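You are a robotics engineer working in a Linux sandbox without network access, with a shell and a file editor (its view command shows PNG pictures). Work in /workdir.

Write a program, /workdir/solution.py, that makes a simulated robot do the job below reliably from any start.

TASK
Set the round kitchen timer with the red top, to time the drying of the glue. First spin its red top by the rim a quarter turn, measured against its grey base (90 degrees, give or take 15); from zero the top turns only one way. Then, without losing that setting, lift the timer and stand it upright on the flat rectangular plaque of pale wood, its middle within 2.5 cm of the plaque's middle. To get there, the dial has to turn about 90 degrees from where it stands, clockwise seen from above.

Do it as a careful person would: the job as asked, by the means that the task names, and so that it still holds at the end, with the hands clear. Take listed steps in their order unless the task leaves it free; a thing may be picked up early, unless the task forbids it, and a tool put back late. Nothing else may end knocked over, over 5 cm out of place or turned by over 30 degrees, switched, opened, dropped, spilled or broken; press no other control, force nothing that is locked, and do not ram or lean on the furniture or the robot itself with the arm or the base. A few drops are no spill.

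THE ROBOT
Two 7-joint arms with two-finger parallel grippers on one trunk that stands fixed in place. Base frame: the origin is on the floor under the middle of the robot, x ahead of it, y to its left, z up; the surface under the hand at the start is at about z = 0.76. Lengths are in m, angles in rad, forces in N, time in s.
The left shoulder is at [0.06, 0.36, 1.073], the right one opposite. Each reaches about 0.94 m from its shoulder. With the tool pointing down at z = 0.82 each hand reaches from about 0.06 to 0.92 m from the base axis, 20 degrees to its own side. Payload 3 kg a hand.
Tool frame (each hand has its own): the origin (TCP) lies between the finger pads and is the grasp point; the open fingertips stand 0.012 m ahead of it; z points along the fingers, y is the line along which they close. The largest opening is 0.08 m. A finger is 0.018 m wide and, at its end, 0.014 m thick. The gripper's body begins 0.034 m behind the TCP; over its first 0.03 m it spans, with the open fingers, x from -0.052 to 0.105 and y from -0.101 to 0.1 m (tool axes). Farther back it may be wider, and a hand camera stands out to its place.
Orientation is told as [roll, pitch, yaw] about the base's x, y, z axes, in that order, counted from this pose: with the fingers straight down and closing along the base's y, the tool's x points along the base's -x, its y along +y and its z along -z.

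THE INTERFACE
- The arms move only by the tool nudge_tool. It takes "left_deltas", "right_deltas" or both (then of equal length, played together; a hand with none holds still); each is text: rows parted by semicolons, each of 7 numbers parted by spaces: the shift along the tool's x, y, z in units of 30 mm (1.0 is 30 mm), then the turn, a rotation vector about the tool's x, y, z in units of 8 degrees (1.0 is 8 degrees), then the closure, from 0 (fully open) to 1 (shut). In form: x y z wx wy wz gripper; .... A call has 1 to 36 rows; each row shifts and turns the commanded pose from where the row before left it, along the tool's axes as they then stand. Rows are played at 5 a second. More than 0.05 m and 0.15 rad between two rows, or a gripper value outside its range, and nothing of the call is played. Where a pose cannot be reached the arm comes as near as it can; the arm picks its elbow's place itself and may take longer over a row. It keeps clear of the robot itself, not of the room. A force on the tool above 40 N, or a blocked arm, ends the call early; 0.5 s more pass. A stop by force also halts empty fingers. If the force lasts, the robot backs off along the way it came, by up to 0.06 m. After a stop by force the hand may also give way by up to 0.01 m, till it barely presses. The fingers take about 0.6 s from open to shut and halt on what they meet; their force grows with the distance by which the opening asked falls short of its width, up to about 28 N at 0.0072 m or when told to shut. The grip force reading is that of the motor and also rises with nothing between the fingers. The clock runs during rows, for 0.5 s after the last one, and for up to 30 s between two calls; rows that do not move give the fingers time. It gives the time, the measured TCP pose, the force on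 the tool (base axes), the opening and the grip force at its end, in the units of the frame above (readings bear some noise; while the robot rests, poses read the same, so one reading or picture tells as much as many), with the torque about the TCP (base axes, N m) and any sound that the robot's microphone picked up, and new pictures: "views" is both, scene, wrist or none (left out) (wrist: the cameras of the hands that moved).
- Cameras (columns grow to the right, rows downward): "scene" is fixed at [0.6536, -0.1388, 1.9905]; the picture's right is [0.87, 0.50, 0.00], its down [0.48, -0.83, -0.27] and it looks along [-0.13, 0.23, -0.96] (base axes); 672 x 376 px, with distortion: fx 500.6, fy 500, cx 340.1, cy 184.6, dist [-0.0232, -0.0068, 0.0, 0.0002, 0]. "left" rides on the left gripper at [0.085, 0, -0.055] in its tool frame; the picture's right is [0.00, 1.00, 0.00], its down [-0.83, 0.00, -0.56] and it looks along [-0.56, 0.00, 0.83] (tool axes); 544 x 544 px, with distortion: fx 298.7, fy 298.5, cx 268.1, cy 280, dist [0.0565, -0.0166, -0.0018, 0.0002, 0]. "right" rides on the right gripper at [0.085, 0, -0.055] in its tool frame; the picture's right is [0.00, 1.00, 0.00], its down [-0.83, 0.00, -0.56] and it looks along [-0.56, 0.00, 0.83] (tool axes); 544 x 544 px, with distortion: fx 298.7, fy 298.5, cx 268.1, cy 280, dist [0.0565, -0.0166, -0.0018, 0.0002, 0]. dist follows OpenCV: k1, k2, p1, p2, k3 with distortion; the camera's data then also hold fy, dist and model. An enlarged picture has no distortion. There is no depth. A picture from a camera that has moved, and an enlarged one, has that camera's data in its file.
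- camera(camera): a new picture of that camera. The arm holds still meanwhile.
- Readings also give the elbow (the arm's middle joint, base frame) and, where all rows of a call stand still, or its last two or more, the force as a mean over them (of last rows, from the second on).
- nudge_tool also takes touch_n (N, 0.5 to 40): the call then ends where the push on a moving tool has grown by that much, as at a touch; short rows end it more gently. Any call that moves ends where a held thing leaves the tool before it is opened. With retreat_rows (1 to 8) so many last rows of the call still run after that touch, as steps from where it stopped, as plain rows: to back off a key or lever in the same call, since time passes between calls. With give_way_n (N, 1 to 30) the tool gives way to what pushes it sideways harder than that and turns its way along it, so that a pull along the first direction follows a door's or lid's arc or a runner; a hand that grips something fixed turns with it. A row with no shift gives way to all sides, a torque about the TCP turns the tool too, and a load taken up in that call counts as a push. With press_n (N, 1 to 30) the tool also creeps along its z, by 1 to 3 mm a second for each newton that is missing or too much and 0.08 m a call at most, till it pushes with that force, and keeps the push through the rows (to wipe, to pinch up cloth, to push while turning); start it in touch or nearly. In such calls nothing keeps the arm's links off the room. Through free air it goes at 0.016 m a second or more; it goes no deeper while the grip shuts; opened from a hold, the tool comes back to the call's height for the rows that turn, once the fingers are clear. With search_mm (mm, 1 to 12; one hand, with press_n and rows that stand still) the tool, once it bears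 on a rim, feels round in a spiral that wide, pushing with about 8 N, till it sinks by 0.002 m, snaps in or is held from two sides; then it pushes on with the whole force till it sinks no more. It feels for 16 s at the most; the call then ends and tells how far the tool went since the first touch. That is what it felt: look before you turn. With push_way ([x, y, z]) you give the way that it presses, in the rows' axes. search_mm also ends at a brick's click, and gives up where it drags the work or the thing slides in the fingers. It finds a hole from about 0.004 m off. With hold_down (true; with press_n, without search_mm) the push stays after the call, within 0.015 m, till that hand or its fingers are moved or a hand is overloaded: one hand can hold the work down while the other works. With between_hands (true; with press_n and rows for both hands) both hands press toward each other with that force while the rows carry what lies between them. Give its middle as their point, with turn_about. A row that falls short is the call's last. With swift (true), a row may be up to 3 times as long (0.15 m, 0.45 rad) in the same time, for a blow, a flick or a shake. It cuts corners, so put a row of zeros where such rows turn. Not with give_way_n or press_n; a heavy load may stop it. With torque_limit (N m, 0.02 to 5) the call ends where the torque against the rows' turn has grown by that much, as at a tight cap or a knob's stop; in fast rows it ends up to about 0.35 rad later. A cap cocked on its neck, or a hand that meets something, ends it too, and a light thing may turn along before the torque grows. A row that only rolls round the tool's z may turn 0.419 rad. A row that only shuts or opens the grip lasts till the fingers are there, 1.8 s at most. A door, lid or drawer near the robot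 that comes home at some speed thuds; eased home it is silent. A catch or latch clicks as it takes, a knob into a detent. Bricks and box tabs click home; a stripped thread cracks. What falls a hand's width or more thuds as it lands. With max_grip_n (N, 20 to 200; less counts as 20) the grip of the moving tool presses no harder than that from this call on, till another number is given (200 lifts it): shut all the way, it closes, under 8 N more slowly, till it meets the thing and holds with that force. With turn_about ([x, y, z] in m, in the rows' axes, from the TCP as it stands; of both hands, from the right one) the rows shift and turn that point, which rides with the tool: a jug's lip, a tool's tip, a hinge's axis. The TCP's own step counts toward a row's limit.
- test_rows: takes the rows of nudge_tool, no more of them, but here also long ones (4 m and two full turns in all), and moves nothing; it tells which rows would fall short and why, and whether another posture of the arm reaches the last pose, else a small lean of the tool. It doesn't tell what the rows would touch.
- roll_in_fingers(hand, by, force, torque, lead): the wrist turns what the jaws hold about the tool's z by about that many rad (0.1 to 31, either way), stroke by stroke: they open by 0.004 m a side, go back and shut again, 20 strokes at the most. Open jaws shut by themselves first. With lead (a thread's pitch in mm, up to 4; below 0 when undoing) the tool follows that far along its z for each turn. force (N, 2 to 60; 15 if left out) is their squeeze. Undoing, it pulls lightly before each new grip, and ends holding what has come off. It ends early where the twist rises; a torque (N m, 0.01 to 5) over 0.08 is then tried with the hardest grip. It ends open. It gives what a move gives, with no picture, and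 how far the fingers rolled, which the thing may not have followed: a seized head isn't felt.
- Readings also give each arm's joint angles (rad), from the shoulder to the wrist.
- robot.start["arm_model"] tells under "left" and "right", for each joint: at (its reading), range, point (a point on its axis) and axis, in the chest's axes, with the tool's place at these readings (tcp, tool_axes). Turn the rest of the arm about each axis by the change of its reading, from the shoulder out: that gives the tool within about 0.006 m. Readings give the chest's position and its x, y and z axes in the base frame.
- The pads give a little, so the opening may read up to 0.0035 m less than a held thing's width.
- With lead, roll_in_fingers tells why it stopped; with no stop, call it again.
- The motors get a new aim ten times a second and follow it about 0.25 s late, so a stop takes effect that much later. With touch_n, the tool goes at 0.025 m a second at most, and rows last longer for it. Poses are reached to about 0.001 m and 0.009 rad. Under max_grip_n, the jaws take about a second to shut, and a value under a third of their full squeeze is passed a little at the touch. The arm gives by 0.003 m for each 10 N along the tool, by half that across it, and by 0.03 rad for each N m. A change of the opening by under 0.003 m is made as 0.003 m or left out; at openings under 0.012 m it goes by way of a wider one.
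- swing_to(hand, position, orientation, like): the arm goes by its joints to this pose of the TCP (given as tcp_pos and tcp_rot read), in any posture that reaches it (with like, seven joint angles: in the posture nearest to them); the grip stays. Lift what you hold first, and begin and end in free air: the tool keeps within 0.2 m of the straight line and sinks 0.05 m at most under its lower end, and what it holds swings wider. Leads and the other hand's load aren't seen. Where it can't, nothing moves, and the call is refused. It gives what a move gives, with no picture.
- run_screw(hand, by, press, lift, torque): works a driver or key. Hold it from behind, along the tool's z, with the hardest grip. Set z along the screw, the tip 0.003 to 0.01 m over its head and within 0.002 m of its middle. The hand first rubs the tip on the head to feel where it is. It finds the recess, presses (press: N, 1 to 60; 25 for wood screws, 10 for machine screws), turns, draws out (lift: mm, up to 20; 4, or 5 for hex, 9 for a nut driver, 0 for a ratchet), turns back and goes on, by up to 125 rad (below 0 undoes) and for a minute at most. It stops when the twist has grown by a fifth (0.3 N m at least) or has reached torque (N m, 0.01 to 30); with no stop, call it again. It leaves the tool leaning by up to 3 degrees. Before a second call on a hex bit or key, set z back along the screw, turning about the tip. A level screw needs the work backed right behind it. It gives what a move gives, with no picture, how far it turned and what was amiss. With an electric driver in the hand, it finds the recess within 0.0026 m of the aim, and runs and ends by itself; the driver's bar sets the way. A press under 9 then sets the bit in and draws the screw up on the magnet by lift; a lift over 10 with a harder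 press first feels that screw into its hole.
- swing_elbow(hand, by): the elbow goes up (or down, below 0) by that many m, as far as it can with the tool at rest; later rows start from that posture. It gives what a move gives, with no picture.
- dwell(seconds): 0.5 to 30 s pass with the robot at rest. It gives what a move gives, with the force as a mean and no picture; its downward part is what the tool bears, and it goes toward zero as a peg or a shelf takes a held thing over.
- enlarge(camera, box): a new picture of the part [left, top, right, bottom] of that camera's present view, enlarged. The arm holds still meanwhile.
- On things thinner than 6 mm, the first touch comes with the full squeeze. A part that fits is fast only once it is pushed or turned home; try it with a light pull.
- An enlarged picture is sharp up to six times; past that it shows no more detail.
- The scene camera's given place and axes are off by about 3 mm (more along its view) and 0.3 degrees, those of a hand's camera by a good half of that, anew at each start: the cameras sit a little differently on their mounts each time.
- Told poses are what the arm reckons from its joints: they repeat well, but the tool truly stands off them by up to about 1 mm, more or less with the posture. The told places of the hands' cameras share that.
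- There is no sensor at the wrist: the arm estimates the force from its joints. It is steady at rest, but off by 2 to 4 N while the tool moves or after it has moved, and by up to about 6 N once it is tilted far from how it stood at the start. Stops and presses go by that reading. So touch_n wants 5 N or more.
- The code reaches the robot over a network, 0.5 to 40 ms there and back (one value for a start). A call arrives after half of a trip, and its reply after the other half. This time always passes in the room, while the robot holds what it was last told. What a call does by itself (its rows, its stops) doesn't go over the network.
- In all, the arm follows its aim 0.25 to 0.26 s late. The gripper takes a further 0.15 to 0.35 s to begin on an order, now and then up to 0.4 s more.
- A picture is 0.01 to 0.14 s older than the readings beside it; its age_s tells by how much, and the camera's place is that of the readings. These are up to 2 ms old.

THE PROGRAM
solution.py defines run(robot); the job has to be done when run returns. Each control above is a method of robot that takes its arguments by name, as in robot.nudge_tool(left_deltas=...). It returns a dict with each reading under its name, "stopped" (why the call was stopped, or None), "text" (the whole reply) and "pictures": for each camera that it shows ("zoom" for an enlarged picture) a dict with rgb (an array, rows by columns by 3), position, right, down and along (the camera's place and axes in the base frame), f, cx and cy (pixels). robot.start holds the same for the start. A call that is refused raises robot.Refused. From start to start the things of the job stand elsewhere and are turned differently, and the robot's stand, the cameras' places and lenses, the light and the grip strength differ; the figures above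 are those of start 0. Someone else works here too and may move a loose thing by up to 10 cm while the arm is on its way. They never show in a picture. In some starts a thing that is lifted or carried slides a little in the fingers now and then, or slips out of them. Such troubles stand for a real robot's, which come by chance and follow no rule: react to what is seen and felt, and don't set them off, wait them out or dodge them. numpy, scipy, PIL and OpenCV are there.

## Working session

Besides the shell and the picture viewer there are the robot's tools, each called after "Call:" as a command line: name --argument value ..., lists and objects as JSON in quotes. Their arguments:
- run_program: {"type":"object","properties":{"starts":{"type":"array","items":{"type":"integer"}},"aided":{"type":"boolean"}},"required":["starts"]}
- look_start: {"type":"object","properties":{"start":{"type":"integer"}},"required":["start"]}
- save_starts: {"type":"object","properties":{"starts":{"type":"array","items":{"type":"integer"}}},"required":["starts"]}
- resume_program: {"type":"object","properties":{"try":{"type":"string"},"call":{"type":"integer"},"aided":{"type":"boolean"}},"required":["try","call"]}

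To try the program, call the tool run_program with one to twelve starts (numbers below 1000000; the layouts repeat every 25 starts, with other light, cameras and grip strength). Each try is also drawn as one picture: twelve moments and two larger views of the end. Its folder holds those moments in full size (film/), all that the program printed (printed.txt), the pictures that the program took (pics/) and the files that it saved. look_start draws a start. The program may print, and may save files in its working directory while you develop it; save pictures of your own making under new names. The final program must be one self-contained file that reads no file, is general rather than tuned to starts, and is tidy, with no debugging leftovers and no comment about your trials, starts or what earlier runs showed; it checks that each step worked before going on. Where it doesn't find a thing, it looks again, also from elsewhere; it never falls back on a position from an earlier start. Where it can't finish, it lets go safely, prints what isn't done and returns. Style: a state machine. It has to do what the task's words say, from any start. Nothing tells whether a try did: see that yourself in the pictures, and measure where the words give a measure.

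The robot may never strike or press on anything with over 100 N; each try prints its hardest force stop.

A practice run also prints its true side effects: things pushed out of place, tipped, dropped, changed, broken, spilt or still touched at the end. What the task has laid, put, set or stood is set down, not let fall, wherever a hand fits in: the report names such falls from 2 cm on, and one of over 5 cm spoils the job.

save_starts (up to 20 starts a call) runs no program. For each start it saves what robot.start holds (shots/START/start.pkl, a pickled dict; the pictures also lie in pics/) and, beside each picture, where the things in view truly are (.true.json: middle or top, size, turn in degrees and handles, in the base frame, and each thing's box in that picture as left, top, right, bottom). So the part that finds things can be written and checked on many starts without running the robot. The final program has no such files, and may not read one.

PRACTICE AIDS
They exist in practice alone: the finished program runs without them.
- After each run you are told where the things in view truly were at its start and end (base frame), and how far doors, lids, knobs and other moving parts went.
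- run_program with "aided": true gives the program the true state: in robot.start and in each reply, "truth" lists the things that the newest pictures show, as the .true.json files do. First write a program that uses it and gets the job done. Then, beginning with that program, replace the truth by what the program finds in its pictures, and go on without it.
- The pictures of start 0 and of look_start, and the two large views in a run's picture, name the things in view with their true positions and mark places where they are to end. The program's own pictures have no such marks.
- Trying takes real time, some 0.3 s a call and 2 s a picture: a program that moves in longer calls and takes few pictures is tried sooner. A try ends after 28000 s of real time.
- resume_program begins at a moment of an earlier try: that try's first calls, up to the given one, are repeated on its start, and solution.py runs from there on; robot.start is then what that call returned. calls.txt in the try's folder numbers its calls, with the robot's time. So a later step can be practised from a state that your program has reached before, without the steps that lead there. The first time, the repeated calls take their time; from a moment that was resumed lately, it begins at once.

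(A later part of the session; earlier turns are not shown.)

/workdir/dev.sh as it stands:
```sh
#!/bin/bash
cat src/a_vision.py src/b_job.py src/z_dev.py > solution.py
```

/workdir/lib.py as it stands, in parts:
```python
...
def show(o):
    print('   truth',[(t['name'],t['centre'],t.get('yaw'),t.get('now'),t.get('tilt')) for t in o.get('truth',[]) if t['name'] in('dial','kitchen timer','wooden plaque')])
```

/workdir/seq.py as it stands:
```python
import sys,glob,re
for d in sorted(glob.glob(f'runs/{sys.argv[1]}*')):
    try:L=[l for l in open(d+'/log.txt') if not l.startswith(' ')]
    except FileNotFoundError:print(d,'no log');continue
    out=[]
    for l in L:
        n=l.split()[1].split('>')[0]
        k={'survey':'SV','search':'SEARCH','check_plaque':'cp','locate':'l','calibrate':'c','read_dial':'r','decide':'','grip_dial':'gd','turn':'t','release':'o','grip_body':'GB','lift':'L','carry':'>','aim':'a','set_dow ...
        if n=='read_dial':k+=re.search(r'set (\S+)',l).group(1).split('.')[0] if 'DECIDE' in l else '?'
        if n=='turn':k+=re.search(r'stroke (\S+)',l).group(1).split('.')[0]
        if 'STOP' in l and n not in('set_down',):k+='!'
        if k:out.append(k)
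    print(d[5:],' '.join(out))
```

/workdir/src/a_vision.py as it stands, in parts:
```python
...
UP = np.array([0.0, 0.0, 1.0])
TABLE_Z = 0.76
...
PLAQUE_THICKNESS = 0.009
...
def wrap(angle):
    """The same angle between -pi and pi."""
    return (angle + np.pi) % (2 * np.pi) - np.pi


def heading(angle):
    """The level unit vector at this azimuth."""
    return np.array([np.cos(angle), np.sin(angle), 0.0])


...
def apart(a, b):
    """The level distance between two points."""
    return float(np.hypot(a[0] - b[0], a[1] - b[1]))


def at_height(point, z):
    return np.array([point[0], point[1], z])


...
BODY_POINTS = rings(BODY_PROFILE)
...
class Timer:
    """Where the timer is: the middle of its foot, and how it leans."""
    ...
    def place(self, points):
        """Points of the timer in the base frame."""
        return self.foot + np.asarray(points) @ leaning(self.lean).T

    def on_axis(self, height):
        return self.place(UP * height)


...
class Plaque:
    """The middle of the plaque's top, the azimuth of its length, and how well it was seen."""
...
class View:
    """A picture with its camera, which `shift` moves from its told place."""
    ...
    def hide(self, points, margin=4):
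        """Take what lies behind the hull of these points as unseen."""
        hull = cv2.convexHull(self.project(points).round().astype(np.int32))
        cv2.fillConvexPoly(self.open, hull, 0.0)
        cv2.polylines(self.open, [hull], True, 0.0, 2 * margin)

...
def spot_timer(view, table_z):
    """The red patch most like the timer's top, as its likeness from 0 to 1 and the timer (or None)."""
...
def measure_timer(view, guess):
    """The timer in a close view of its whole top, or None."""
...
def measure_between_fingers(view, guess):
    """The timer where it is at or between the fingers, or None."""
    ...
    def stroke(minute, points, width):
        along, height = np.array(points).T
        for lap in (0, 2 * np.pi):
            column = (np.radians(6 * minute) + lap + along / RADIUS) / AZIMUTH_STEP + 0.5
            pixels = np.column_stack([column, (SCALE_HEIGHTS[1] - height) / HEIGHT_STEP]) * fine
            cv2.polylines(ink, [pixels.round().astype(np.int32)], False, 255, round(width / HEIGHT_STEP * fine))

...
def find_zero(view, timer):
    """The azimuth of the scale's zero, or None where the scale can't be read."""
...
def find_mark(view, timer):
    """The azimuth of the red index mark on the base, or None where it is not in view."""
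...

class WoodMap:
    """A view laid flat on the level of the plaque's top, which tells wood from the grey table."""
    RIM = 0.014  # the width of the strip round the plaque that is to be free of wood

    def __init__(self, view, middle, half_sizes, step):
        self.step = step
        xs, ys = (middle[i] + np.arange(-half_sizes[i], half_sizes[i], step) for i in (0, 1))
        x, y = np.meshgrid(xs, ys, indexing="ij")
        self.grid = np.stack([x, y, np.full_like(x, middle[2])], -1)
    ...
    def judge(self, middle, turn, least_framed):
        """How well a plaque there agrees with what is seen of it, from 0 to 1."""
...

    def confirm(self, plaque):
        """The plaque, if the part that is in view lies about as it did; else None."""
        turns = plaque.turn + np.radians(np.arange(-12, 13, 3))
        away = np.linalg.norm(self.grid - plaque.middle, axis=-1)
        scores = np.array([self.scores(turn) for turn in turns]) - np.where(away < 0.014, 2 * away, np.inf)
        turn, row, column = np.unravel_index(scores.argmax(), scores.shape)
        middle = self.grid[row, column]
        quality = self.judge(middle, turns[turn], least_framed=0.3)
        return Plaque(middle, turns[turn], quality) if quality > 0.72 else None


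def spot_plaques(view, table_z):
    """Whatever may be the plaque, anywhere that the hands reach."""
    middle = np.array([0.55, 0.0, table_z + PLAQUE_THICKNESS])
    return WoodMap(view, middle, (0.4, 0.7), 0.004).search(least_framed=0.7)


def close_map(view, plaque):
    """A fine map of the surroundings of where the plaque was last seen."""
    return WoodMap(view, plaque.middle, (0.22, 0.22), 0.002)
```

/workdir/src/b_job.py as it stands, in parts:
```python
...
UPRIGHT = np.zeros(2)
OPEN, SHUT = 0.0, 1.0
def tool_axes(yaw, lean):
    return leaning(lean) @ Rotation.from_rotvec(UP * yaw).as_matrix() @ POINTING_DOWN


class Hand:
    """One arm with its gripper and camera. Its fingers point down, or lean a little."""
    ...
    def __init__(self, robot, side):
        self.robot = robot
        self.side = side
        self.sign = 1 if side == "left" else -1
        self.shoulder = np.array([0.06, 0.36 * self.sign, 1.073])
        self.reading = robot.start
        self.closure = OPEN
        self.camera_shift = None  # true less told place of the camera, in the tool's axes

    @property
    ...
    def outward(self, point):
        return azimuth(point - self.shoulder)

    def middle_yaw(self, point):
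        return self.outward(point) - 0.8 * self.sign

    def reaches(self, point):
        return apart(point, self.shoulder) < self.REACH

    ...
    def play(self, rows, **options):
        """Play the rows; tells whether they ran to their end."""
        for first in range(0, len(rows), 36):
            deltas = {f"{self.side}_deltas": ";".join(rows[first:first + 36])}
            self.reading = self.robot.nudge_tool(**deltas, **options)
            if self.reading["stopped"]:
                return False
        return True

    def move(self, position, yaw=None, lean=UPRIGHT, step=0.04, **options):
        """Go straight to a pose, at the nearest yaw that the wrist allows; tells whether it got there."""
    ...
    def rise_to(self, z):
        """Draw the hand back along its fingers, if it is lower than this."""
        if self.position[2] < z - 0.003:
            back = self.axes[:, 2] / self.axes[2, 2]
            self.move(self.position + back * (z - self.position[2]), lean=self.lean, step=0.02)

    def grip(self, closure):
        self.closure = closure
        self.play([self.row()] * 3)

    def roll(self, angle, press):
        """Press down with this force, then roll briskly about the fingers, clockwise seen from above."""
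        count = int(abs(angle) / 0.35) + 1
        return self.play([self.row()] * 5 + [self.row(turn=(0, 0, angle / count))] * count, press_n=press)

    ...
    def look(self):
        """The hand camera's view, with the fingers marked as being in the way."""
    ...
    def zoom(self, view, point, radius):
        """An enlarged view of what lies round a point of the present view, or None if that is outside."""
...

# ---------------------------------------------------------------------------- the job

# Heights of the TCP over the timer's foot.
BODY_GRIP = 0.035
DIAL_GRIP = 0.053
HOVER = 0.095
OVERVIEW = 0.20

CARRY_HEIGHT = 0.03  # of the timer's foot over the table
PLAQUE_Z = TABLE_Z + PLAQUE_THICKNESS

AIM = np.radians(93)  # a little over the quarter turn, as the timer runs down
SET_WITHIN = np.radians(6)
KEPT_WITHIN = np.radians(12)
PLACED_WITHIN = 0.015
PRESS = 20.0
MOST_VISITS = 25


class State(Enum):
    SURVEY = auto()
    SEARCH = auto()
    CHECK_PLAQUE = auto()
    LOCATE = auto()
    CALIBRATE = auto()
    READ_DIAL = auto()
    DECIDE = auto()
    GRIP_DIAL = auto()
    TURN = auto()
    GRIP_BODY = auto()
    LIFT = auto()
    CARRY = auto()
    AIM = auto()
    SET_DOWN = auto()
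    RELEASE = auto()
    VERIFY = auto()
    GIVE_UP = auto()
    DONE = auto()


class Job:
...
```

View /workdir/runs/011_start53/film.png

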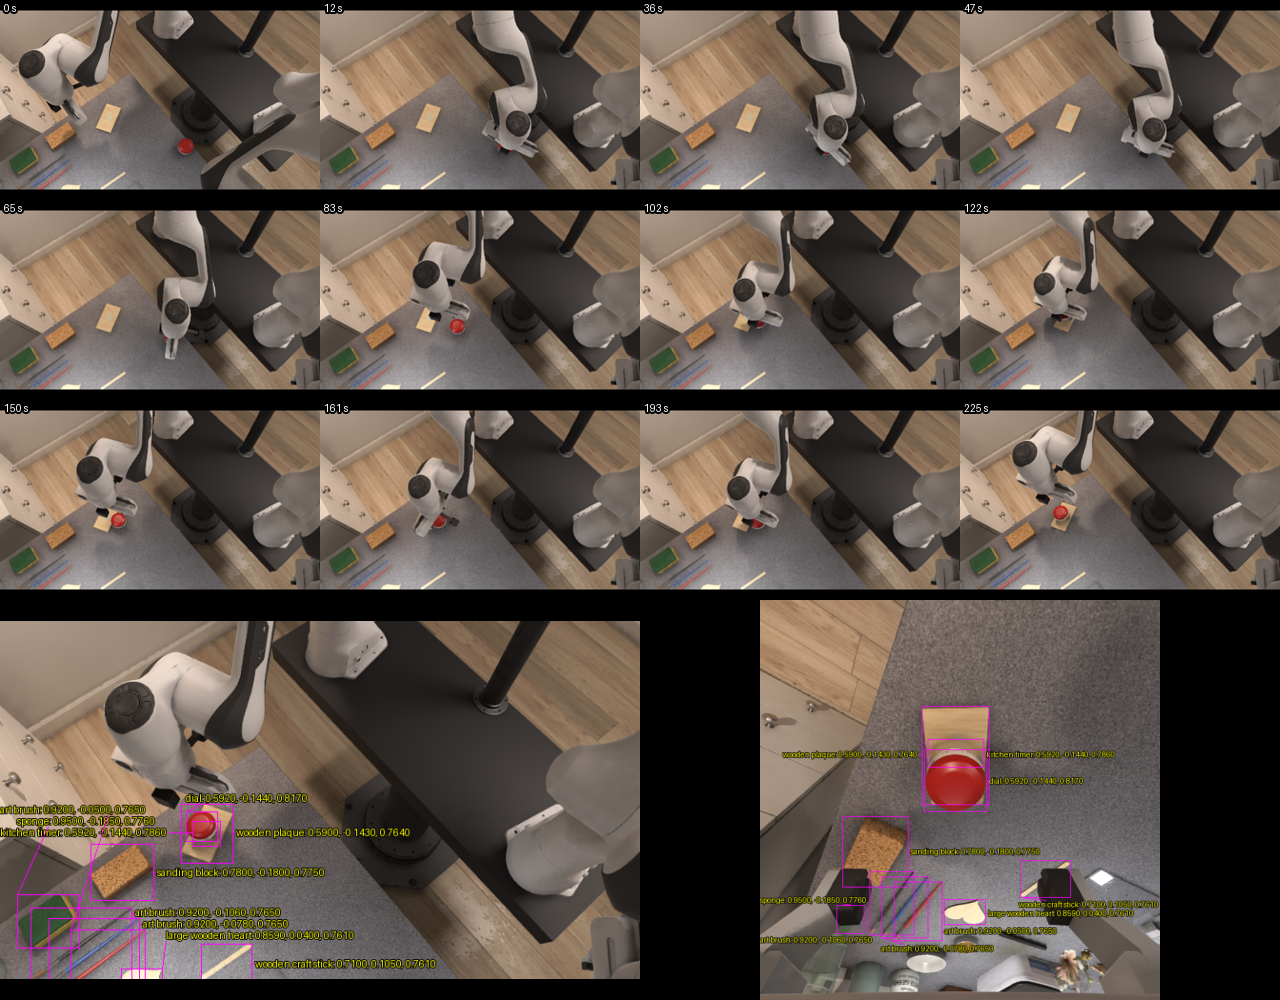

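```bash
cd /workdir && python3 - <<'E'
s=open('src/b_job.py').read()
def rep(a,b):
    global s
    assert s.count(a)==1,(s.count(a),a)
    s=s.replace(a,b)
rep('''        self.closure = OPEN
        self.camera_shift''','''        self.closure = OPEN
        self.knocks = 0  # moves that were stopped by something unforeseen
        self.camera_shift''')
rep('''            if self.reading["stopped"]:
                return False
''','''            if self.reading["stopped"]:
                lost_hold = self.closure == SHUT and not self.holding
                self.knocks += not (lost_hold or "touch_n" in options)
                return False
''')
s=s[:s.index("# ---------------------------------------------------------------------------- the job")]
s+='''# ---------------------------------------------------------------------------- the job

# Heights of the TCP over the timer's foot.
BODY_GRIP = 0.035
DIAL_GRIP = 0.053
HOVER = 0.095
OVERVIEW = 0.20

PLAQUE_Z = TABLE_Z + PLAQUE_THICKNESS
CARRY_Z = TABLE_Z + 0.043  # of the foot: low, yet the fingertips clear a timer that slips out
PLACED_WITHIN = 0.015

# Settings of the dial. They lie a little over the quarter turn, as the timer runs down.
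TARGET = np.radians(95)
GOOD_ON_TABLE = np.radians([86, 101])
GOOD_ON_PLAQUE = np.radians([79, 102])
STROKE_SLACK = np.radians(8)  # what a winding stroke loses as the pads and the base give way
PRESS = 20.0

MOST_VISITS = 50
MOST_SEARCHES = 3
MOST_KNOCKS = 4


class State(Enum):
    SURVEY = auto()
    SEARCH = auto()
    CHECK_PLAQUE = auto()
    LOCATE = auto()
    CALIBRATE = auto()
    READ_DIAL = auto()
    DECIDE = auto()
    GRIP_DIAL = auto()
    TURN = auto()
    GRIP_BODY = auto()
    LIFT = auto()
    CARRY = auto()
    AIM = auto()
    SET_DOWN = auto()
    RELEASE = auto()
    VERIFY = auto()
    GIVE_UP = auto()
    DONE = auto()


class Job:
    """The state machine: each state is the method of its name, and returns the next state.

    Whenever the hand lets go, the timer is located and read anew, and DECIDE goes on from
    what is seen. So a short turn, a slip or a thing that was moved is made good on the next round.
    """

    def __init__(self, robot):
        self.robot = robot
        self.hands = [Hand(robot, "left"), Hand(robot, "right")]
        self.hand = self.hands[0]
        self.visits = Counter()
        self.timer = None
        self.plaque = None
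        self.candidates = []  # what looked like the plaque from afar
        self.rejected = []  # places where a close look showed none
        self.setting = 0.0  # the dial's turn against the base: as read, or as expected after a stroke
        self.is_set = False
        self.stroke = 0.0
        self.table_spot = None  # where the timer last stood on the bare table
        self.goal = None  # where its foot is being carried
        self.in_hand = None  # its foot in the tool's frame while it is carried

    def run(self):
        state = State.SURVEY
        while state is not State.DONE:
            self.visits[state] += 1
            if self.visits[state] > MOST_VISITS or self.hand.knocks > MOST_KNOCKS:
                state = State.GIVE_UP
            try:
                state = getattr(self, state.name.lower())()
            except self.robot.Refused as refusal:
                print(f"The robot refused a call in {state.name}: {refusal}")
                state = State.DONE if state is State.GIVE_UP else State.GIVE_UP

    # ------------------------------------------------------------------------ finding the things

    def survey(self):
        """With both hands out of the way, find the timer and the plaque from afar."""
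        for hand in self.hands:
            hand.park()
        self.timer, self.candidates = None, []
        found = self.note(View(self.robot.camera(camera="scene")["pictures"]["scene"]))
        return State.CHECK_PLAQUE if found else State.SEARCH

    def search(self):
        """Look over the table with the hand cameras, for what the scene camera didn't show."""
        for hand in self.hands:
            for x, y in ((0.42, 0.25), (0.42, 0.0), (0.58, 0.0), (0.58, 0.25)):
                hand.move(np.array([x, y * hand.sign, 1.08]), yaw=0.0)
                if self.note(hand.look()):
                    hand.park()
                    return State.CHECK_PLAQUE
            hand.park()
        self.rejected.clear()
        return State.SURVEY if self.visits[State.SEARCH] < MOST_SEARCHES else State.GIVE_UP

    def note(self, view):
        """Take in what a wide view shows; tells whether timer and plaque have both been spotted."""
        likeness, timer = spot_timer(view, TABLE_Z)
        if likeness > 0.65 and self.in_reach(timer.foot):
            self.timer = timer
            view.hide(timer.place(BODY_POINTS), margin=2)
        self.candidates += [plaque for plaque in spot_plaques(view, TABLE_Z) if self.in_reach(plaque.middle)
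                            and all(apart(plaque.middle, place) > 0.04 for place in self.rejected)]
        return bool(self.timer and self.candidates)

    def in_reach(self, point):
        return any(hand.reaches(point) for hand in self.hands)

    def check_plaque(self):
        """Choose the hand, and have it take a close look at the likeliest plaque."""
        candidate, foot = self.candidates[0], self.timer.foot
        self.hand = min(self.hands, key=lambda hand: (
            not hand.reaches(foot), max(apart(hand.shoulder, foot), apart(hand.shoulder, candidate.middle))))
        self.overlook(candidate.middle, self.hand.outward(candidate.middle))
        view = self.hand.look()
        likeness, timer = spot_timer(view, TABLE_Z)
        if likeness > 0.5:
            view.hide(timer.place(BODY_POINTS))
        self.plaque = find_plaque_near(view, candidate, least_framed=0.7)
        if self.plaque is None:
            self.rejected.append(candidate.middle)
            return State.SURVEY
        return State.LOCATE

    def locate(self):
        """Bring the open hand over the timer, and measure where the timer stands."""
        hand, foot = self.hand, self.timer.foot
        if not hand.reaches(foot):
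            return State.SURVEY
        hand.rise_to(foot[2] + HOVER)
        hand.move(foot + UP * HOVER)
        if self.inspect_timer() is None:
            hand.rise_to(TABLE_Z + OVERVIEW)
            likeness, timer = spot_timer(hand.look(), TABLE_Z)
            if likeness < 0.5:
                return State.SURVEY
            self.timer = timer
            return State.LOCATE
        if not self.over_timer():
            return State.LOCATE
        return State.CALIBRATE if hand.camera_shift is None else State.READ_DIAL

    def calibrate(self):
        """Find how the camera sits on its mount, from two sides of the timer on the table."""
        hand, first, axes = self.hand, self.timer.foot, self.hand.axes
        hand.move(hand.position, hand.yaw + np.copysign(2.0, hand.middle_yaw(first) - hand.yaw))
        if self.inspect_timer() is None:
            return State.LOCATE
        second = self.timer.foot
        equations = np.vstack([(axes - hand.axes)[:2], hand.axes[2]])
        shift = np.linalg.lstsq(equations, np.r_[(second - first)[:2], TABLE_Z - second[2]], rcond=None)[0]
        if np.linalg.norm(shift[:2]) < 0.008:  # else the timer was moved between the two looks
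            hand.camera_shift = shift
            self.timer.foot = second + hand.axes @ shift
            self.table_spot = self.timer.foot.copy()
        return State.LOCATE

    def overlook(self, point, yaw):
        """Raise the hand to where its camera sees the surroundings of a point."""
        self.hand.rise_to(TABLE_Z + OVERVIEW)
        self.hand.move(at_height(point - 0.02 * heading(yaw), TABLE_Z + OVERVIEW), yaw)

    def inspect_timer(self):
        """Measure the timer under the hand; gives the enlarged view, or None if it isn't there."""
        view = self.hand.look()
        likeness, guess = spot_timer(view, self.timer.foot[2])
        close = self.hand.zoom(view, guess.on_axis(0.04), 0.05) if likeness > 0.5 else None
        timer = close and measure_timer(close, guess)
        if timer is None:
            return None
        self.timer = timer
        return close

    def over_timer(self):
        return apart(self.hand.position, self.timer.foot) < 0.008

    # ------------------------------------------------------------------------ setting the dial

    def read_dial(self):
        """Turn the camera to the index mark, and read the scale against it."""
        for further in np.radians([0, 70, -70, 140, -140, 0]):
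            view = self.inspect_timer()
            if view is None or not self.over_timer():
                break
            zero, mark = find_zero(view, self.timer), find_mark(view, self.timer)
            if zero is not None and mark is not None:
                self.setting = TARGET + wrap(mark - zero - TARGET)
                return State.DECIDE
            yaw = self.hand.yaw + 1.0 if zero is None else zero + self.setting + further + np.pi
            self.hand.move(self.timer.foot + UP * HOVER, yaw)
        return State.LOCATE

    def decide(self):
        """Choose the next step from how the timer stands and what its dial reads."""
        timer = self.timer
        on_table = timer.foot[2] < TABLE_Z + 0.006 and timer.tilt < np.radians(7)
        least, most = GOOD_ON_TABLE if on_table else GOOD_ON_PLAQUE
        self.is_set = least < self.setting < most
        if on_table:
            self.table_spot = at_height(timer.foot, TABLE_Z)
            return State.GRIP_BODY if self.is_set else State.GRIP_DIAL
        return State.VERIFY if self.is_set and timer.tilt < np.radians(4) else State.GRIP_BODY

    def grip_dial(self):
        """Take the red top by its rim, with the wrist wound up for the stroke."""
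        missing = TARGET - self.setting
        self.stroke = missing + STROKE_SLACK if missing > 0 else missing
        yaw = self.hand.outward(self.timer.foot) + self.stroke / 2
        return State.TURN if self.take(DIAL_GRIP, yaw) else State.RELEASE

    def turn(self):
        """Turn the top while pressing the base onto the table."""
        self.hand.roll(self.stroke, PRESS)
        self.setting = TARGET
        return State.RELEASE

    def take(self, height, yaw):
        """Shut the fingers on the timer at this height; tells whether they hold it."""
        hand, timer = self.hand, self.timer
        if not hand.move(timer.on_axis(HOVER), yaw, timer.lean):
            return False
        if not hand.move(timer.on_axis(height), yaw, timer.lean, step=0.01, touch_n=8):
            return False
        seen = measure_between_fingers(hand.look(), timer)
        if seen is None or apart(seen.foot, timer.foot) > 0.005:
            return False
        hand.grip(SHUT)
        return hand.holding

    def release(self):
        """Open the fingers and draw them clear."""
        self.hand.grip(OPEN)
        self.timer.foot[2] = np.clip(self.timer.foot[2], TABLE_Z, PLAQUE_Z)
        self.hand.rise_to(self.timer.foot[2] + HOVER)
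        return State.LOCATE

    # ------------------------------------------------------------------------ moving the timer

    def grip_body(self):
        """Take the timer across top and base together, so that neither turns against the other."""
        return State.LIFT if self.take(BODY_GRIP, self.along_plaque()) else State.RELEASE

    def along_plaque(self):
        """The yaw at which the camera has one end of the plaque before it."""
        middle = self.hand.middle_yaw(self.plaque.middle)
        return middle + wrap(2 * (self.plaque.turn - middle)) / 2

    def lift(self):
        """Lift the timer upright: for the plaque if it is set, else for the table to be set there."""
        if not self.is_set:
            self.goal = self.table_spot
        elif self.hand.reaches(self.plaque.middle):
            self.goal = self.plaque.middle
        else:  # halfway, for the other hand to take over
            self.goal = at_height((self.timer.foot + self.plaque.middle) / 2, TABLE_Z)
        self.in_hand = np.array([0.0, 0.0, BODY_GRIP])
        self.bring_foot_to(at_height(self.timer.foot, CARRY_Z), step=0.015)
        return State.CARRY

    def carry(self):
        """Check the hold, then carry the timer a stretch toward its goal."""
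        if self.check_hold() is None:
            return State.RELEASE
        length = apart(self.goal, self.timer.foot)
        if length < 0.004:
            return State.AIM if self.goal[2] > TABLE_Z else State.SET_DOWN
        stretch = (self.goal - self.timer.foot) / np.ceil(length / 0.13)
        if not self.bring_foot_to(at_height(self.timer.foot + stretch, CARRY_Z), step=0.025):
            self.goal = self.table_spot
        return State.CARRY

    def aim(self):
        """Make sure that the plaque lies under the timer, or follow it to where it is now."""
        view = self.check_hold()
        if view is None:
            return State.RELEASE
        view.hide(self.timer.place(BODY_POINTS))
        plaque = find_plaque_near(view, self.plaque, least_framed=0.35)
        if plaque is None or not self.hand.reaches(plaque.middle):
            self.goal = self.table_spot
            return State.CARRY
        self.plaque, self.goal = plaque, plaque.middle
        return State.SET_DOWN if apart(self.goal, self.timer.foot) < 0.007 else State.CARRY

    def set_down(self):
        """Lower the timer till it is felt to stand, and seen to be as low as it should be."""
        for _ in range(3):
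            self.bring_foot_to(at_height(self.timer.foot, TABLE_Z - 0.008), step=0.004, touch_n=6)
            if self.check_hold() is None or self.timer.foot[2] < self.goal[2] + 0.004:
                break
        if self.goal[2] > TABLE_Z:
            return State.RELEASE
        self.hand.grip(OPEN)
        return State.SURVEY

    def bring_foot_to(self, foot, **options):
        """Move the hand so that the held timer stands upright there; tells whether it got there."""
        hand = self.hand
        arrived = hand.move(foot - tool_axes(hand.yaw, UPRIGHT) @ self.in_hand, **options)
        self.timer = Timer(hand.position + hand.axes @ self.in_hand)
        return arrived

    def check_hold(self):
        """See how the timer sits in the fingers; gives the view, or None if they have lost it."""
        hand = self.hand
        if not hand.holding:
            return None
        view = hand.look()
        seen = measure_between_fingers(view, self.timer)
        if seen is not None:
            self.timer = seen
            self.in_hand = hand.axes.T @ (seen.foot - hand.position)
        return view

    # ------------------------------------------------------------------------ ending

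    def verify(self):
        """With the hand clear, see that the timer stands on the middle of the plaque."""
        foot = self.timer.foot
        self.overlook(foot, self.along_plaque())
        view = self.hand.look()
        likeness, timer = spot_timer(view, PLAQUE_Z)
        if likeness < 0.5 or apart(timer.foot, foot) > 0.015:
            return State.LOCATE
        view.hide(self.timer.place(BODY_POINTS))
        plaque = find_plaque_near(view, self.plaque, least_framed=0.7)
        if plaque is None:
            return State.SURVEY
        self.plaque = plaque
        if apart(foot, plaque.middle) > PLACED_WITHIN:
            return State.GRIP_BODY
        print(f"Done: the dial reads {np.degrees(self.setting):.0f} degrees, and the timer stands "
              f"{1000 * apart(foot, plaque.middle):.0f} mm from the middle of the plaque.")
        return State.DONE

    def give_up(self):
        """Tell what is left to do, set down what is held, and take the hand away."""
        if not self.is_set:
            print("Not done: the dial is not set to a quarter turn.")
        print("Not done: the timer is not seen to stand on the middle of the plaque.")
        hand = self.hand
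        if hand.holding:
            hand.move(at_height(hand.position, TABLE_Z + BODY_GRIP - 0.008), step=0.004, touch_n=6)
        hand.grip(OPEN)
        hand.rise_to(TABLE_Z + OVERVIEW)
        return State.DONE


def run(robot):
    Job(robot).run()
'''
rep('''    def grip(self, closure):''','''    def park(self):
        """Go up and aside, out of the scene camera's view and the other hand's way."""
        self.rise_to(TABLE_Z + 0.2)
        self.move(np.array([0.33, 0.5 * self.sign, 1.1]), yaw=-0.8 * self.sign)

    def grip(self, closure):''')
open('src/b_job.py','w').write(s)

s=open('src/a_vision.py').read()
rep(s[s.index("def close_map(view, plaque):"):],'''def find_plaque_near(view, last, least_framed):
    """The plaque in a close view: where it was last seen, or else near there; or None."""
    wood = WoodMap(view, last.middle, (0.22, 0.22), 0.002)
    plaque = wood.refine(last)
    if plaque.quality < CLEARLY_SEEN:
        plaque = next(iter(wood.search(least_framed)), plaque)
    return plaque if plaque.quality >= CLEARLY_SEEN else None
''')
rep('''    def confirm(self, plaque):
        """The plaque, if the part that is in view lies about as it did; else None."""''','''    def refine(self, plaque):
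        """The plaque that fits best among those which lie nearly as this one does."""''')
rep('''        quality = self.judge(middle, turns[turn], least_framed=0.3)
        return Plaque(middle, turns[turn], quality) if quality > 0.72 else None
''','''        return Plaque(middle, turns[turn], self.judge(middle, turns[turn], least_framed=0.3))
''')
rep('''class WoodMap:''','''CLEARLY_SEEN = 0.72  # the least quality of a plaque in a close view


class WoodMap:''')
open('src/a_vision.py','w').write(s)
E
cat >> src/z_dev.py <<'E'


import pickle, copy, itertools
_n = itertools.count()
_fpn = find_plaque_near
def find_plaque_near(view, last, least_framed):
    r = _fpn(view, last, least_framed)
    pickle.dump((dict(view.__dict__), dict(last.__dict__), least_framed, r and dict(r.__dict__)), open(f'fp{next(_n)}.pkl', 'wb'))
    return r
E
./dev.sh; python3 -c "import solution"
```

```text
(no output)
```

Call:
run_program --starts '[49,51,53,56,57,58,59,60,61,62]'

```text
start 49: the program ran to its end; ended at 92 s after 77 calls; force stops 0; side effects: none; picture: runs/012_start49/film.png
truly, at the start (base frame, m): dial middle [0.357, 0.061, 0.808], turned to 0.0 degrees (shut 0.0, open 355.0); kitchen timer middle [0.357, 0.061, 0.777], turned -173.0 degrees; wooden plaque middle [0.503, -0.128, 0.764], turned -35.0 degrees; sanding block middle [0.73, -0.23, 0.775], turned 0.0 degrees; low spacer block middle [0.663, 0.351, 0.768], turned -97.0 degrees; glass mixing mat middle [0.663, 0.218, 0.762], turned -90.0 degrees; vintage label card middle [0.72, 0.412, 0.76], turned -91.0 degrees; sponge middle [0.9, -0.235, 0.776]; sprig of pearl buds middle [0.8, 0.324, 0.765], turned -90.0 degrees; white daisy middle [0.767, 0.425, 0.769], turned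 -90.0 degrees; coral ranunculus middle [0.756, 0.455, 0.777], turned -90.0 degrees; art brush middle [0.87, -0.156, 0.765], turned 0.0 degrees; rolled paper rose middle [0.819, 0.331, 0.768], turned -90.0 degrees; art brush middle [0.87, -0.128, 0.765], turned 0.0 degrees; peach daisy middle [0.846, 0.304, 0.784], turned -90.0 degrees; white rosebud middle [0.846, 0.342, 0.774], turned -90.0 degrees
truly, at the end (base frame, m): dial middle [0.504, -0.13, 0.817], turned to 89.5 degrees (shut 0.0, open 355.0); kitchen timer middle [0.504, -0.13, 0.786], turned 161.0 degrees; wooden plaque middle [0.504, -0.128, 0.764], turned -35.0 degrees; wooden craft stick middle [0.66, 0.055, 0.761], turned -4.0 degrees; large wooden heart middle [0.809, -0.01, 0.761], turned -85.0 degrees; art brush middle [0.87, -0.128, 0.765], turned 0.0 degrees; art brush middle [0.87, -0.156, 0.765], turned 0.0 degrees; art brush middle [0.87, -0.1, 0.765], turned 0.0 degrees; glass mixing mat middle [0.663, 0.218, 0.762], turned -90.0 degrees
truly, parts that move: dial turns from 0 (shut) to 355 (open) degrees: 0 at the start, 0 to 92.7 on the way, 89.5 at the end
Done: the dial reads 90 degrees, and the timer stands 1 mm from the middle of the plaque.

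start 51: the program ran to its end; ended at 88 s after 80 calls; force stops 0; side effects: none; picture: runs/012_start51/film.png
truly, at the start (base frame, m): dial middle [0.461, 0.021, 0.808], turned to 0.0 degrees (shut 0.0, open 355.0); kitchen timer middle [0.461, 0.021, 0.777], turned 163.0 degrees; wooden plaque middle [0.468, -0.149, 0.764], turned 132.0 degrees; glass mixing mat middle [0.663, 0.218, 0.762], turned -90.0 degrees; low spacer block middle [0.663, 0.351, 0.768], turned -97.0 degrees; wooden craft stick middle [0.66, 0.055, 0.761], turned -4.0 degrees; sanding block middle [0.73, -0.23, 0.775], turned 0.0 degrees; vintage label card middle [0.72, 0.412, 0.76], turned -91.0 degrees; sprig of pearl buds middle [0.8, 0.324, 0.765], turned -90.0 degrees; rolled paper rose middle [0.819, 0.331, 0.768], turned -90.0 degrees; white daisy middle [0.767, 0.425, 0.769], turned -90.0 degrees; coral ranunculus middle [0.756, 0.455, 0.777], turned -90.0 degrees; black fine-liner pen middle [0.843, 0.165, 0.765], turned -180.0 degrees; peach daisy middle [0.846, 0.304, 0.784], turned -90.0 degrees; white rosebud middle [0.846, 0.342, 0.774], turned -90.0 degrees; pen cap middle [0.844, 0.11, 0.765], turned -180.0 degrees
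truly, at the end (base frame, m): dial middle [0.468, -0.15, 0.817], turned to 86.7 degrees (shut 0.0, open 355.0); kitchen timer middle [0.468, -0.15, 0.786], turned 143.0 degrees; wooden plaque middle [0.468, -0.149, 0.764], turned 132.0 degrees; sanding block middle [0.73, -0.23, 0.775], turned 0.0 degrees; wooden craft stick middle [0.66, 0.055, 0.761], turned -4.0 degrees; large wooden heart middle [0.809, -0.01, 0.761], turned -85.0 degrees; art brush middle [0.87, -0.156, 0.765], turned 0.0 degrees; art brush middle [0.87, -0.128, 0.765], turned 0.0 degrees
truly, parts that move: dial turns from 0 (shut) to 355 (open) degrees: 0 at the start, 0 to 90.8 on the way, 86.7 at the end
Done: the dial reads 87 degrees, and the timer stands 2 mm from the middle of the plaque.

start 53: the program ran to its end; ended at 140 s after 137 calls; force stops 0; side effects: none; picture: runs/012_start53/film.png
truly, at the start (base frame, m): dial middle [0.402, 0.185, 0.808], turned to 0.0 degrees (shut 0.0, open 355.0); kitchen timer middle [0.402, 0.185, 0.777], turned -136.0 degrees; wooden plaque middle [0.577, -0.124, 0.764], turned 33.0 degrees; sanding block middle [0.78, -0.18, 0.775], turned 0.0 degrees; low spacer block middle [0.713, 0.401, 0.768], turned -97.0 degrees; glass mixing mat middle [0.713, 0.268, 0.762], turned -90.0 degrees; vintage label card middle [0.77, 0.462, 0.76], turned -91.0 degrees; coral ranunculus middle [0.806, 0.505, 0.777], turned -90.0 degrees; wooden craft stick middle [0.71, 0.105, 0.761], turned -4.0 degrees; white daisy middle [0.817, 0.475, 0.769], turned -90.0 degrees; art brush middle [0.92, -0.106, 0.765], turned 0.0 degrees; sponge middle [0.95, -0.185, 0.776]; art brush middle [0.92, -0.078, 0.765], turned 0.0 degrees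; large wooden heart middle [0.859, 0.04, 0.761], turned -85.0 degrees; art brush middle [0.92, -0.05, 0.765], turned 0.0 degrees; sprig of pearl buds middle [0.85, 0.374, 0.765], turned -90.0 degrees
truly, at the end (base frame, m): dial middle [0.577, -0.126, 0.817], turned to 86.0 degrees (shut 0.0, open 355.0); kitchen timer middle [0.577, -0.126, 0.786], turned -140.0 degrees; wooden plaque middle [0.577, -0.124, 0.764], turned 33.0 degrees; sanding block middle [0.78, -0.18, 0.775], turned 0.0 degrees; wooden craft stick middle [0.71, 0.105, 0.761], turned -4.0 degrees; large wooden heart middle [0.859, 0.04, 0.761], turned -85.0 degrees; art brush middle [0.92, -0.106, 0.765], turned 0.0 degrees; art brush middle [0.92, -0.078, 0.765], turned 0.0 degrees; art brush middle [0.92, -0.05, 0.765], turned 0.0 degrees; sponge middle [0.95, -0.185, 0.776]
truly, parts that move: dial turns from 0 (shut) to 355 (open) degrees: 0 at the start, 0 to 94.2 on the way, 86 at the end
Done: the dial reads 87 degrees, and the timer stands 2 mm from the middle of the plaque.

start 56: the program ran to its end; ended at 123 s after 113 calls; force stops 1, the hardest at 40 N; side effects: none; picture: runs/012_start56/film.png
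truly, at the start (base frame, m): dial middle [0.494, 0.307, 0.808], turned to 0.0 degrees (shut 0.0, open 355.0); kitchen timer middle [0.494, 0.307, 0.777], turned -177.0 degrees; wooden plaque middle [0.525, -0.037, 0.764], turned 36.0 degrees; wooden craft stick middle [0.66, 0.105, 0.761], turned -4.0 degrees; sanding block middle [0.73, -0.18, 0.775], turned 0.0 degrees; low spacer block middle [0.663, 0.401, 0.768], turned -97.0 degrees; large wooden heart middle [0.809, 0.04, 0.761], turned -85.0 degrees; glass mixing mat middle [0.663, 0.268, 0.762], turned -90.0 degrees
truly, at the end (base frame, m): dial middle [0.524, -0.035, 0.817], turned to 90.4 degrees (shut 0.0, open 355.0); kitchen timer middle [0.524, -0.035, 0.786], turned 116.0 degrees; wooden plaque middle [0.526, -0.038, 0.764], turned 36.0 degrees; wooden craft stick middle [0.66, 0.105, 0.761], turned -4.0 degrees; sanding block middle [0.73, -0.18, 0.775], turned 0.0 degrees; large wooden heart middle [0.809, 0.04, 0.761], turned -85.0 degrees; glass mixing mat middle [0.663, 0.268, 0.762], turned -90.0 degrees; art brush middle [0.87, -0.05, 0.765], turned 0.0 degrees; art brush middle [0.87, -0.078, 0.765], turned 0.0 degrees; art brush middle [0.87, -0.106, 0.765], turned 0.0 degrees; pen cap middle [0.844, 0.16, 0.765], turned 180.0 degrees; sponge middle [0.9, -0.185, 0.776]; black fine-liner pen middle [0.843, 0.215, 0.765], turned 180.0 degrees; tin of gilding wax middle [0.92, 0.1, 0.768], turned -90.0 degrees
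truly, parts that move: dial turns from 0 (shut) to 355 (open) degrees: 0 at the start, 0 to 92.9 on the way, 90.4 at the end
Done: the dial reads 91 degrees, and the timer stands 4 mm from the middle of the plaque.

start 57: the program ran to its end; ended at 69 s after 63 calls; force stops 0; side effects: none; picture: runs/012_start57/film.png
truly, at the start (base frame, m): dial middle [0.533, 0.218, 0.808], turned to 0.0 degrees (shut 0.0, open 355.0); kitchen timer middle [0.533, 0.218, 0.777], turned -31.0 degrees; wooden plaque middle [0.633, -0.05, 0.764], turned -32.0 degrees; wooden craft stick middle [0.76, 0.055, 0.761], turned -4.0 degrees; sanding block middle [0.83, -0.23, 0.775], turned 0.0 degrees; low spacer block middle [0.763, 0.351, 0.768], turned -97.0 degrees; glass mixing mat middle [0.763, 0.218, 0.762], turned -90.0 degrees
truly, at the end (base frame, m): dial middle [0.632, -0.051, 0.817], turned to 84.6 degrees (shut 0.0, open 355.0); kitchen timer middle [0.632, -0.051, 0.786], turned -46.0 degrees; wooden plaque middle [0.633, -0.05, 0.764], turned -32.0 degrees; wooden craft stick middle [0.76, 0.055, 0.761], turned -4.0 degrees; sanding block middle [0.83, -0.23, 0.775], turned 0.0 degrees; glass mixing mat middle [0.763, 0.218, 0.762], turned -90.0 degrees; large wooden heart middle [0.909, -0.01, 0.761], turned -85.0 degrees; pen cap middle [0.944, 0.11, 0.765], turned 180.0 degrees; art brush middle [0.97, -0.1, 0.765], turned 0.0 degrees; art brush middle [0.97, -0.128, 0.765], turned 0.0 degrees; art brush middle [0.97, -0.156, 0.765], turned 0.0 degrees; black fine-liner pen middle [0.943, 0.165, 0.765], turned 180.0 degrees
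truly, parts that move: dial turns from 0 (shut) to 355 (open) degrees: 0 at the start, 0 to 87.7 on the way, 84.6 at the end
Done: the dial reads 85 degrees, and the timer stands 1 mm from the middle of the plaque.

start 58: the program ran to its end; ended at 60 s after 65 calls; force stops 0; side effects: none; picture: runs/012_start58/film.png
truly, at the start (base frame, m): dial middle [0.46, 0.198, 0.808], turned to 0.0 degrees (shut 0.0, open 355.0); kitchen timer middle [0.46, 0.198, 0.777], turned 36.0 degrees; wooden plaque middle [0.584, -0.134, 0.764], turned 132.0 degrees; low spacer block middle [0.713, 0.351, 0.768], turned -97.0 degrees; glass mixing mat middle [0.713, 0.218, 0.762], turned -90.0 degrees; wooden craft stick middle [0.71, 0.055, 0.761], turned -4.0 degrees; vintage label card middle [0.77, 0.412, 0.76], turned -91.0 degrees; sanding block middle [0.78, -0.23, 0.775], turned 0.0 degrees; coral ranunculus middle [0.806, 0.455, 0.777], turned -90.0 degrees; white daisy middle [0.817, 0.425, 0.769], turned -90.0 degrees; sprig of pearl buds middle [0.85, 0.324, 0.765], turned -90.0 degrees; rolled paper rose middle [0.869, 0.331, 0.768], turned -90.0 degrees
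truly, at the end (base frame, m): dial middle [0.586, -0.134, 0.817], turned to 94.3 degrees (shut 0.0, open 355.0); kitchen timer middle [0.586, -0.134, 0.786], turned 27.0 degrees; wooden plaque middle [0.584, -0.134, 0.764], turned 132.0 degrees; sanding block middle [0.78, -0.23, 0.775], turned 0.0 degrees; wooden craft stick middle [0.71, 0.055, 0.761], turned -4.0 degrees; large wooden heart middle [0.859, -0.01, 0.761], turned -85.0 degrees; art brush middle [0.92, -0.156, 0.765], turned 0.0 degrees; art brush middle [0.92, -0.128, 0.765], turned 0.0 degrees; art brush middle [0.92, -0.1, 0.765], turned 0.0 degrees; sponge middle [0.95, -0.235, 0.776]; glass mixing mat middle [0.713, 0.218, 0.762], turned -90.0 degrees; pen cap middle [0.894, 0.11, 0.765], turned 180.0 degrees
truly, parts that move: dial turns from 0 (shut) to 355 (open) degrees: 0 at the start, 0 to 96.5 on the way, 94.3 at the end
Done: the dial reads 95 degrees, and the timer stands 2 mm from the middle of the plaque.

start 59: the program ran to its end; ended at 62 s after 59 calls; force stops 0; side effects: none; picture: runs/012_start59/film.png
truly, at the start (base frame, m): dial middle [0.468, -0.007, 0.808], turned to 0.0 degrees (shut 0.0, open 355.0); kitchen timer middle [0.468, -0.007, 0.777], turned -83.0 degrees; wooden plaque middle [0.561, 0.057, 0.764], turned 89.0 degrees; glass mixing mat middle [0.763, 0.218, 0.762], turned -90.0 degrees; low spacer block middle [0.763, 0.351, 0.768], turned -97.0 degrees; wooden craft stick middle [0.76, 0.055, 0.761], turned -4.0 degrees; vintage label card middle [0.82, 0.412, 0.76], turned -91.0 degrees; sprig of pearl buds middle [0.9, 0.324, 0.765], turned -90.0 degrees; sanding block middle [0.83, -0.23, 0.775], turned 0.0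 degrees; white daisy middle [0.867, 0.425, 0.769], turned -90.0 degrees; coral ranunculus middle [0.856, 0.455, 0.777], turned -90.0 degrees; rolled paper rose middle [0.919, 0.331, 0.768], turned -90.0 degrees; black fine-liner pen middle [0.943, 0.165, 0.765], turned -180.0 degrees; peach daisy middle [0.946, 0.304, 0.784], turned -90.0 degrees; white rosebud middle [0.946, 0.342, 0.774], turned -90.0 degrees; pen cap middle [0.944, 0.11, 0.765], turned -180.0 degrees
truly, at the end (base frame, m): dial middle [0.563, 0.059, 0.817], turned to 84.2 degrees (shut 0.0, open 355.0); kitchen timer middle [0.563, 0.059, 0.786], turned -98.0 degrees; wooden plaque middle [0.562, 0.057, 0.764], turned 89.0 degrees; wooden craft stick middle [0.76, 0.055, 0.761], turned -4.0 degrees; glass mixing mat middle [0.763, 0.218, 0.762], turned -90.0 degrees; low spacer block middle [0.763, 0.351, 0.768], turned -97.0 degrees; large wooden heart middle [0.909, -0.01, 0.761], turned -85.0 degrees; pen cap middle [0.944, 0.11, 0.765], turned -180.0 degrees; black fine-liner pen middle [0.943, 0.165, 0.765], turned -180.0 degrees; sanding block middle [0.83, -0.23, 0.775], turned 0.0 degrees
truly, parts that move: dial turns from 0 (shut) to 355 (open) degrees: 0 at the start, 0 to 87.2 on the way, 84.2 at the end
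Done: the dial reads 85 degrees, and the timer stands 1 mm from the middle of the plaque.

start 60: the program ran to its end; ended at 80 s after 65 calls; force stops 0; side effects: none; picture: runs/012_start60/film.png
truly, at the start (base frame, m): dial middle [0.462, 0.213, 0.808], turned to 0.0 degrees (shut 0.0, open 355.0); kitchen timer middle [0.462, 0.213, 0.777], turned -145.0 degrees; wooden plaque middle [0.65, -0.14, 0.764], turned -44.0 degrees; low spacer block middle [0.763, 0.401, 0.768], turned -97.0 degrees; glass mixing mat middle [0.763, 0.268, 0.762], turned -90.0 degrees; vintage label card middle [0.82, 0.461, 0.76], turned -91.0 degrees; sanding block middle [0.83, -0.18, 0.775], turned 0.0 degrees; coral ranunculus middle [0.856, 0.505, 0.777], turned -90.0 degrees; white daisy middle [0.867, 0.475, 0.769], turned -90.0 degrees; sprig of pearl buds middle [0.9, 0.374, 0.765], turned -90.0 degrees; wooden craft stick middle [0.76, 0.105, 0.761], turned -4.0 degrees; rolled paper rose middle [0.919, 0.381, 0.768], turned -90.0 degrees
truly, at the end (base frame, m): dial middle [0.652, -0.144, 0.817], turned to 94.6 degrees (shut 0.0, open 355.0); kitchen timer middle [0.652, -0.144, 0.786], turned -150.0 degrees; wooden plaque middle [0.65, -0.14, 0.764], turned -44.0 degrees; sanding block middle [0.83, -0.18, 0.775], turned 0.0 degrees; wooden craft stick middle [0.76, 0.105, 0.761], turned -4.0 degrees; art brush middle [0.97, -0.106, 0.765], turned 0.0 degrees; large wooden heart middle [0.909, 0.04, 0.761], turned -85.0 degrees; art brush middle [0.97, -0.078, 0.765], turned 0.0 degrees; sponge middle [1.0, -0.185, 0.776]; art brush middle [0.97, -0.05, 0.765], turned 0.0 degrees
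truly, parts that move: dial turns from 0 (shut) to 355 (open) degrees: 0 at the start, 0 to 98.3 on the way, 94.6 at the end
Done: the dial reads 95 degrees, and the timer stands 2 mm from the middle of the plaque.

start 61: the program ran to its end; ended at 93 s after 95 calls; force stops 1, the hardest at 40 N; side effects: none; picture: runs/012_start61/film.png
truly, at the start (base frame, m): dial middle [0.46, 0.143, 0.808], turned to 0.0 degrees (shut 0.0, open 355.0); kitchen timer middle [0.46, 0.143, 0.777], turned -164.0 degrees; wooden plaque middle [0.426, -0.049, 0.764], turned -88.0 degrees; low spacer block middle [0.713, 0.351, 0.768], turned -97.0 degrees; glass mixing mat middle [0.713, 0.218, 0.762], turned -90.0 degrees; vintage label card middle [0.77, 0.412, 0.76], turned -91.0 degrees; wooden craft stick middle [0.71, 0.055, 0.761], turned -4.0 degrees; coral ranunculus middle [0.806, 0.455, 0.777], turned -90.0 degrees; white daisy middle [0.817, 0.425, 0.769], turned -90.0 degrees; sprig of pearl buds middle [0.85, 0.324, 0.765], turned -90.0 degrees; rolled paper rose middle [0.869, 0.331, 0.768], turned -90.0 degrees; peach daisy middle [0.896, 0.304, 0.784], turned -90.0 degrees; white rosebud middle [0.896, 0.342, 0.774], turned -90.0 degrees; sanding block middle [0.78, -0.23, 0.775], turned 0.0 degrees; peach daisy middle [0.898, 0.418, 0.777], turned -90.0 degrees; black fine-liner pen middle [0.893, 0.165, 0.765], turned 180.0 degrees
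truly, at the end (base frame, m): dial middle [0.423, -0.052, 0.817], turned to 86.4 degrees (shut 0.0, open 355.0); kitchen timer middle [0.423, -0.052, 0.786], turned 148.0 degrees; wooden plaque middle [0.426, -0.049, 0.764], turned -88.0 degrees; wooden craft stick middle [0.71, 0.055, 0.761], turned -4.0 degrees; glass mixing mat middle [0.713, 0.218, 0.762], turned -90.0 degrees; sanding block middle [0.78, -0.23, 0.775], turned 0.0 degrees
truly, parts that move: dial turns from 0 (shut) to 355 (open) degrees: 0 at the start, 0 to 88.8 on the way, 86.4 at the end
Done: the dial reads 87 degrees, and the timer stands 6 mm from the middle of the plaque.

start 62: the program ran to its end; ended at 70 s after 61 calls; force stops 0; side effects: none; picture: runs/012_start62/film.png
truly, at the start (base frame, m): dial middle [0.64, 0.031, 0.808], turned to 0.0 degrees (shut 0.0, open 355.0); kitchen timer middle [0.64, 0.031, 0.777], turned 28.0 degrees; wooden plaque middle [0.468, 0.032, 0.764], turned 57.0 degrees; glass mixing mat middle [0.763, 0.218, 0.762], turned -90.0 degrees; low spacer block middle [0.763, 0.351, 0.768], turned -97.0 degrees; wooden craft stick middle [0.76, 0.055, 0.761], turned -4.0 degrees; sanding block middle [0.83, -0.23, 0.775], turned 0.0 degrees; vintage label card middle [0.82, 0.411, 0.76], turned -91.0 degrees
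truly, at the end (base frame, m): dial middle [0.47, 0.032, 0.817], turned to 87.8 degrees (shut 0.0, open 355.0); kitchen timer middle [0.47, 0.032, 0.786], turned 16.0 degrees; wooden plaque middle [0.468, 0.032, 0.764], turned 57.0 degrees; wooden craft stick middle [0.76, 0.055, 0.761], turned -4.0 degrees; glass mixing mat middle [0.763, 0.218, 0.762], turned -90.0 degrees
truly, parts that move: dial turns from 0 (shut) to 355 (open) degrees: 0 at the start, 0 to 91.2 on the way, 87.8 at the end
Done: the dial reads 88 degrees, and the timer stands 2 mm from the middle of the plaque.
```

```bash
cd /workdir && python3 seq.py 012
```

```text
012_start49 SV cp l c l r0 gd t102 o l r83 gd t19 o l r91 GB L > > > a d o l r90 v
012_start51 SV cp l l c l r-0 gd t103 o l r89 GB L! >! o l r88 GB L > > > a d o l r87 v
012_start53 SV cp l l l c l r0 gd t102 o l r93 GB L! >! o l r91 GB L > >! >! o l l r90 GB L! >! o l r88 GB L >! >! o l l r88 GB L > > > a d o l r86 v
012_start56 SV cp l c l r0 gd t103! o l r9 gd t94 o l r67 gd t36 o l r84 gd t18 o l r92 GB L > > > > a d o l r90 v
012_start57 SV cp l c l r0 gd t103 o l r87 GB L > > > > a d o l r85 v
012_start58 SV cp l l l c l r0 gd t102 o l r95 GB L > > > > > a d o l r94 v
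012_start59 SV cp l c l r0 gd t102 o l r86 GB L > > a d o l r84 v
012_start60 SV cp l c l r-0 gd t103 o l r97 GB L > > > > > a d o l r95 v
012_start61 SV cp l l c l r0 gd t102! o l r6 gd t96 o l r72 gd t30 o l r87 GB L > > > a d o l r86 v
012_start62 SV cp l c l r-0 gd t103 o l r90 GB L > > > a d o l r88 v
```

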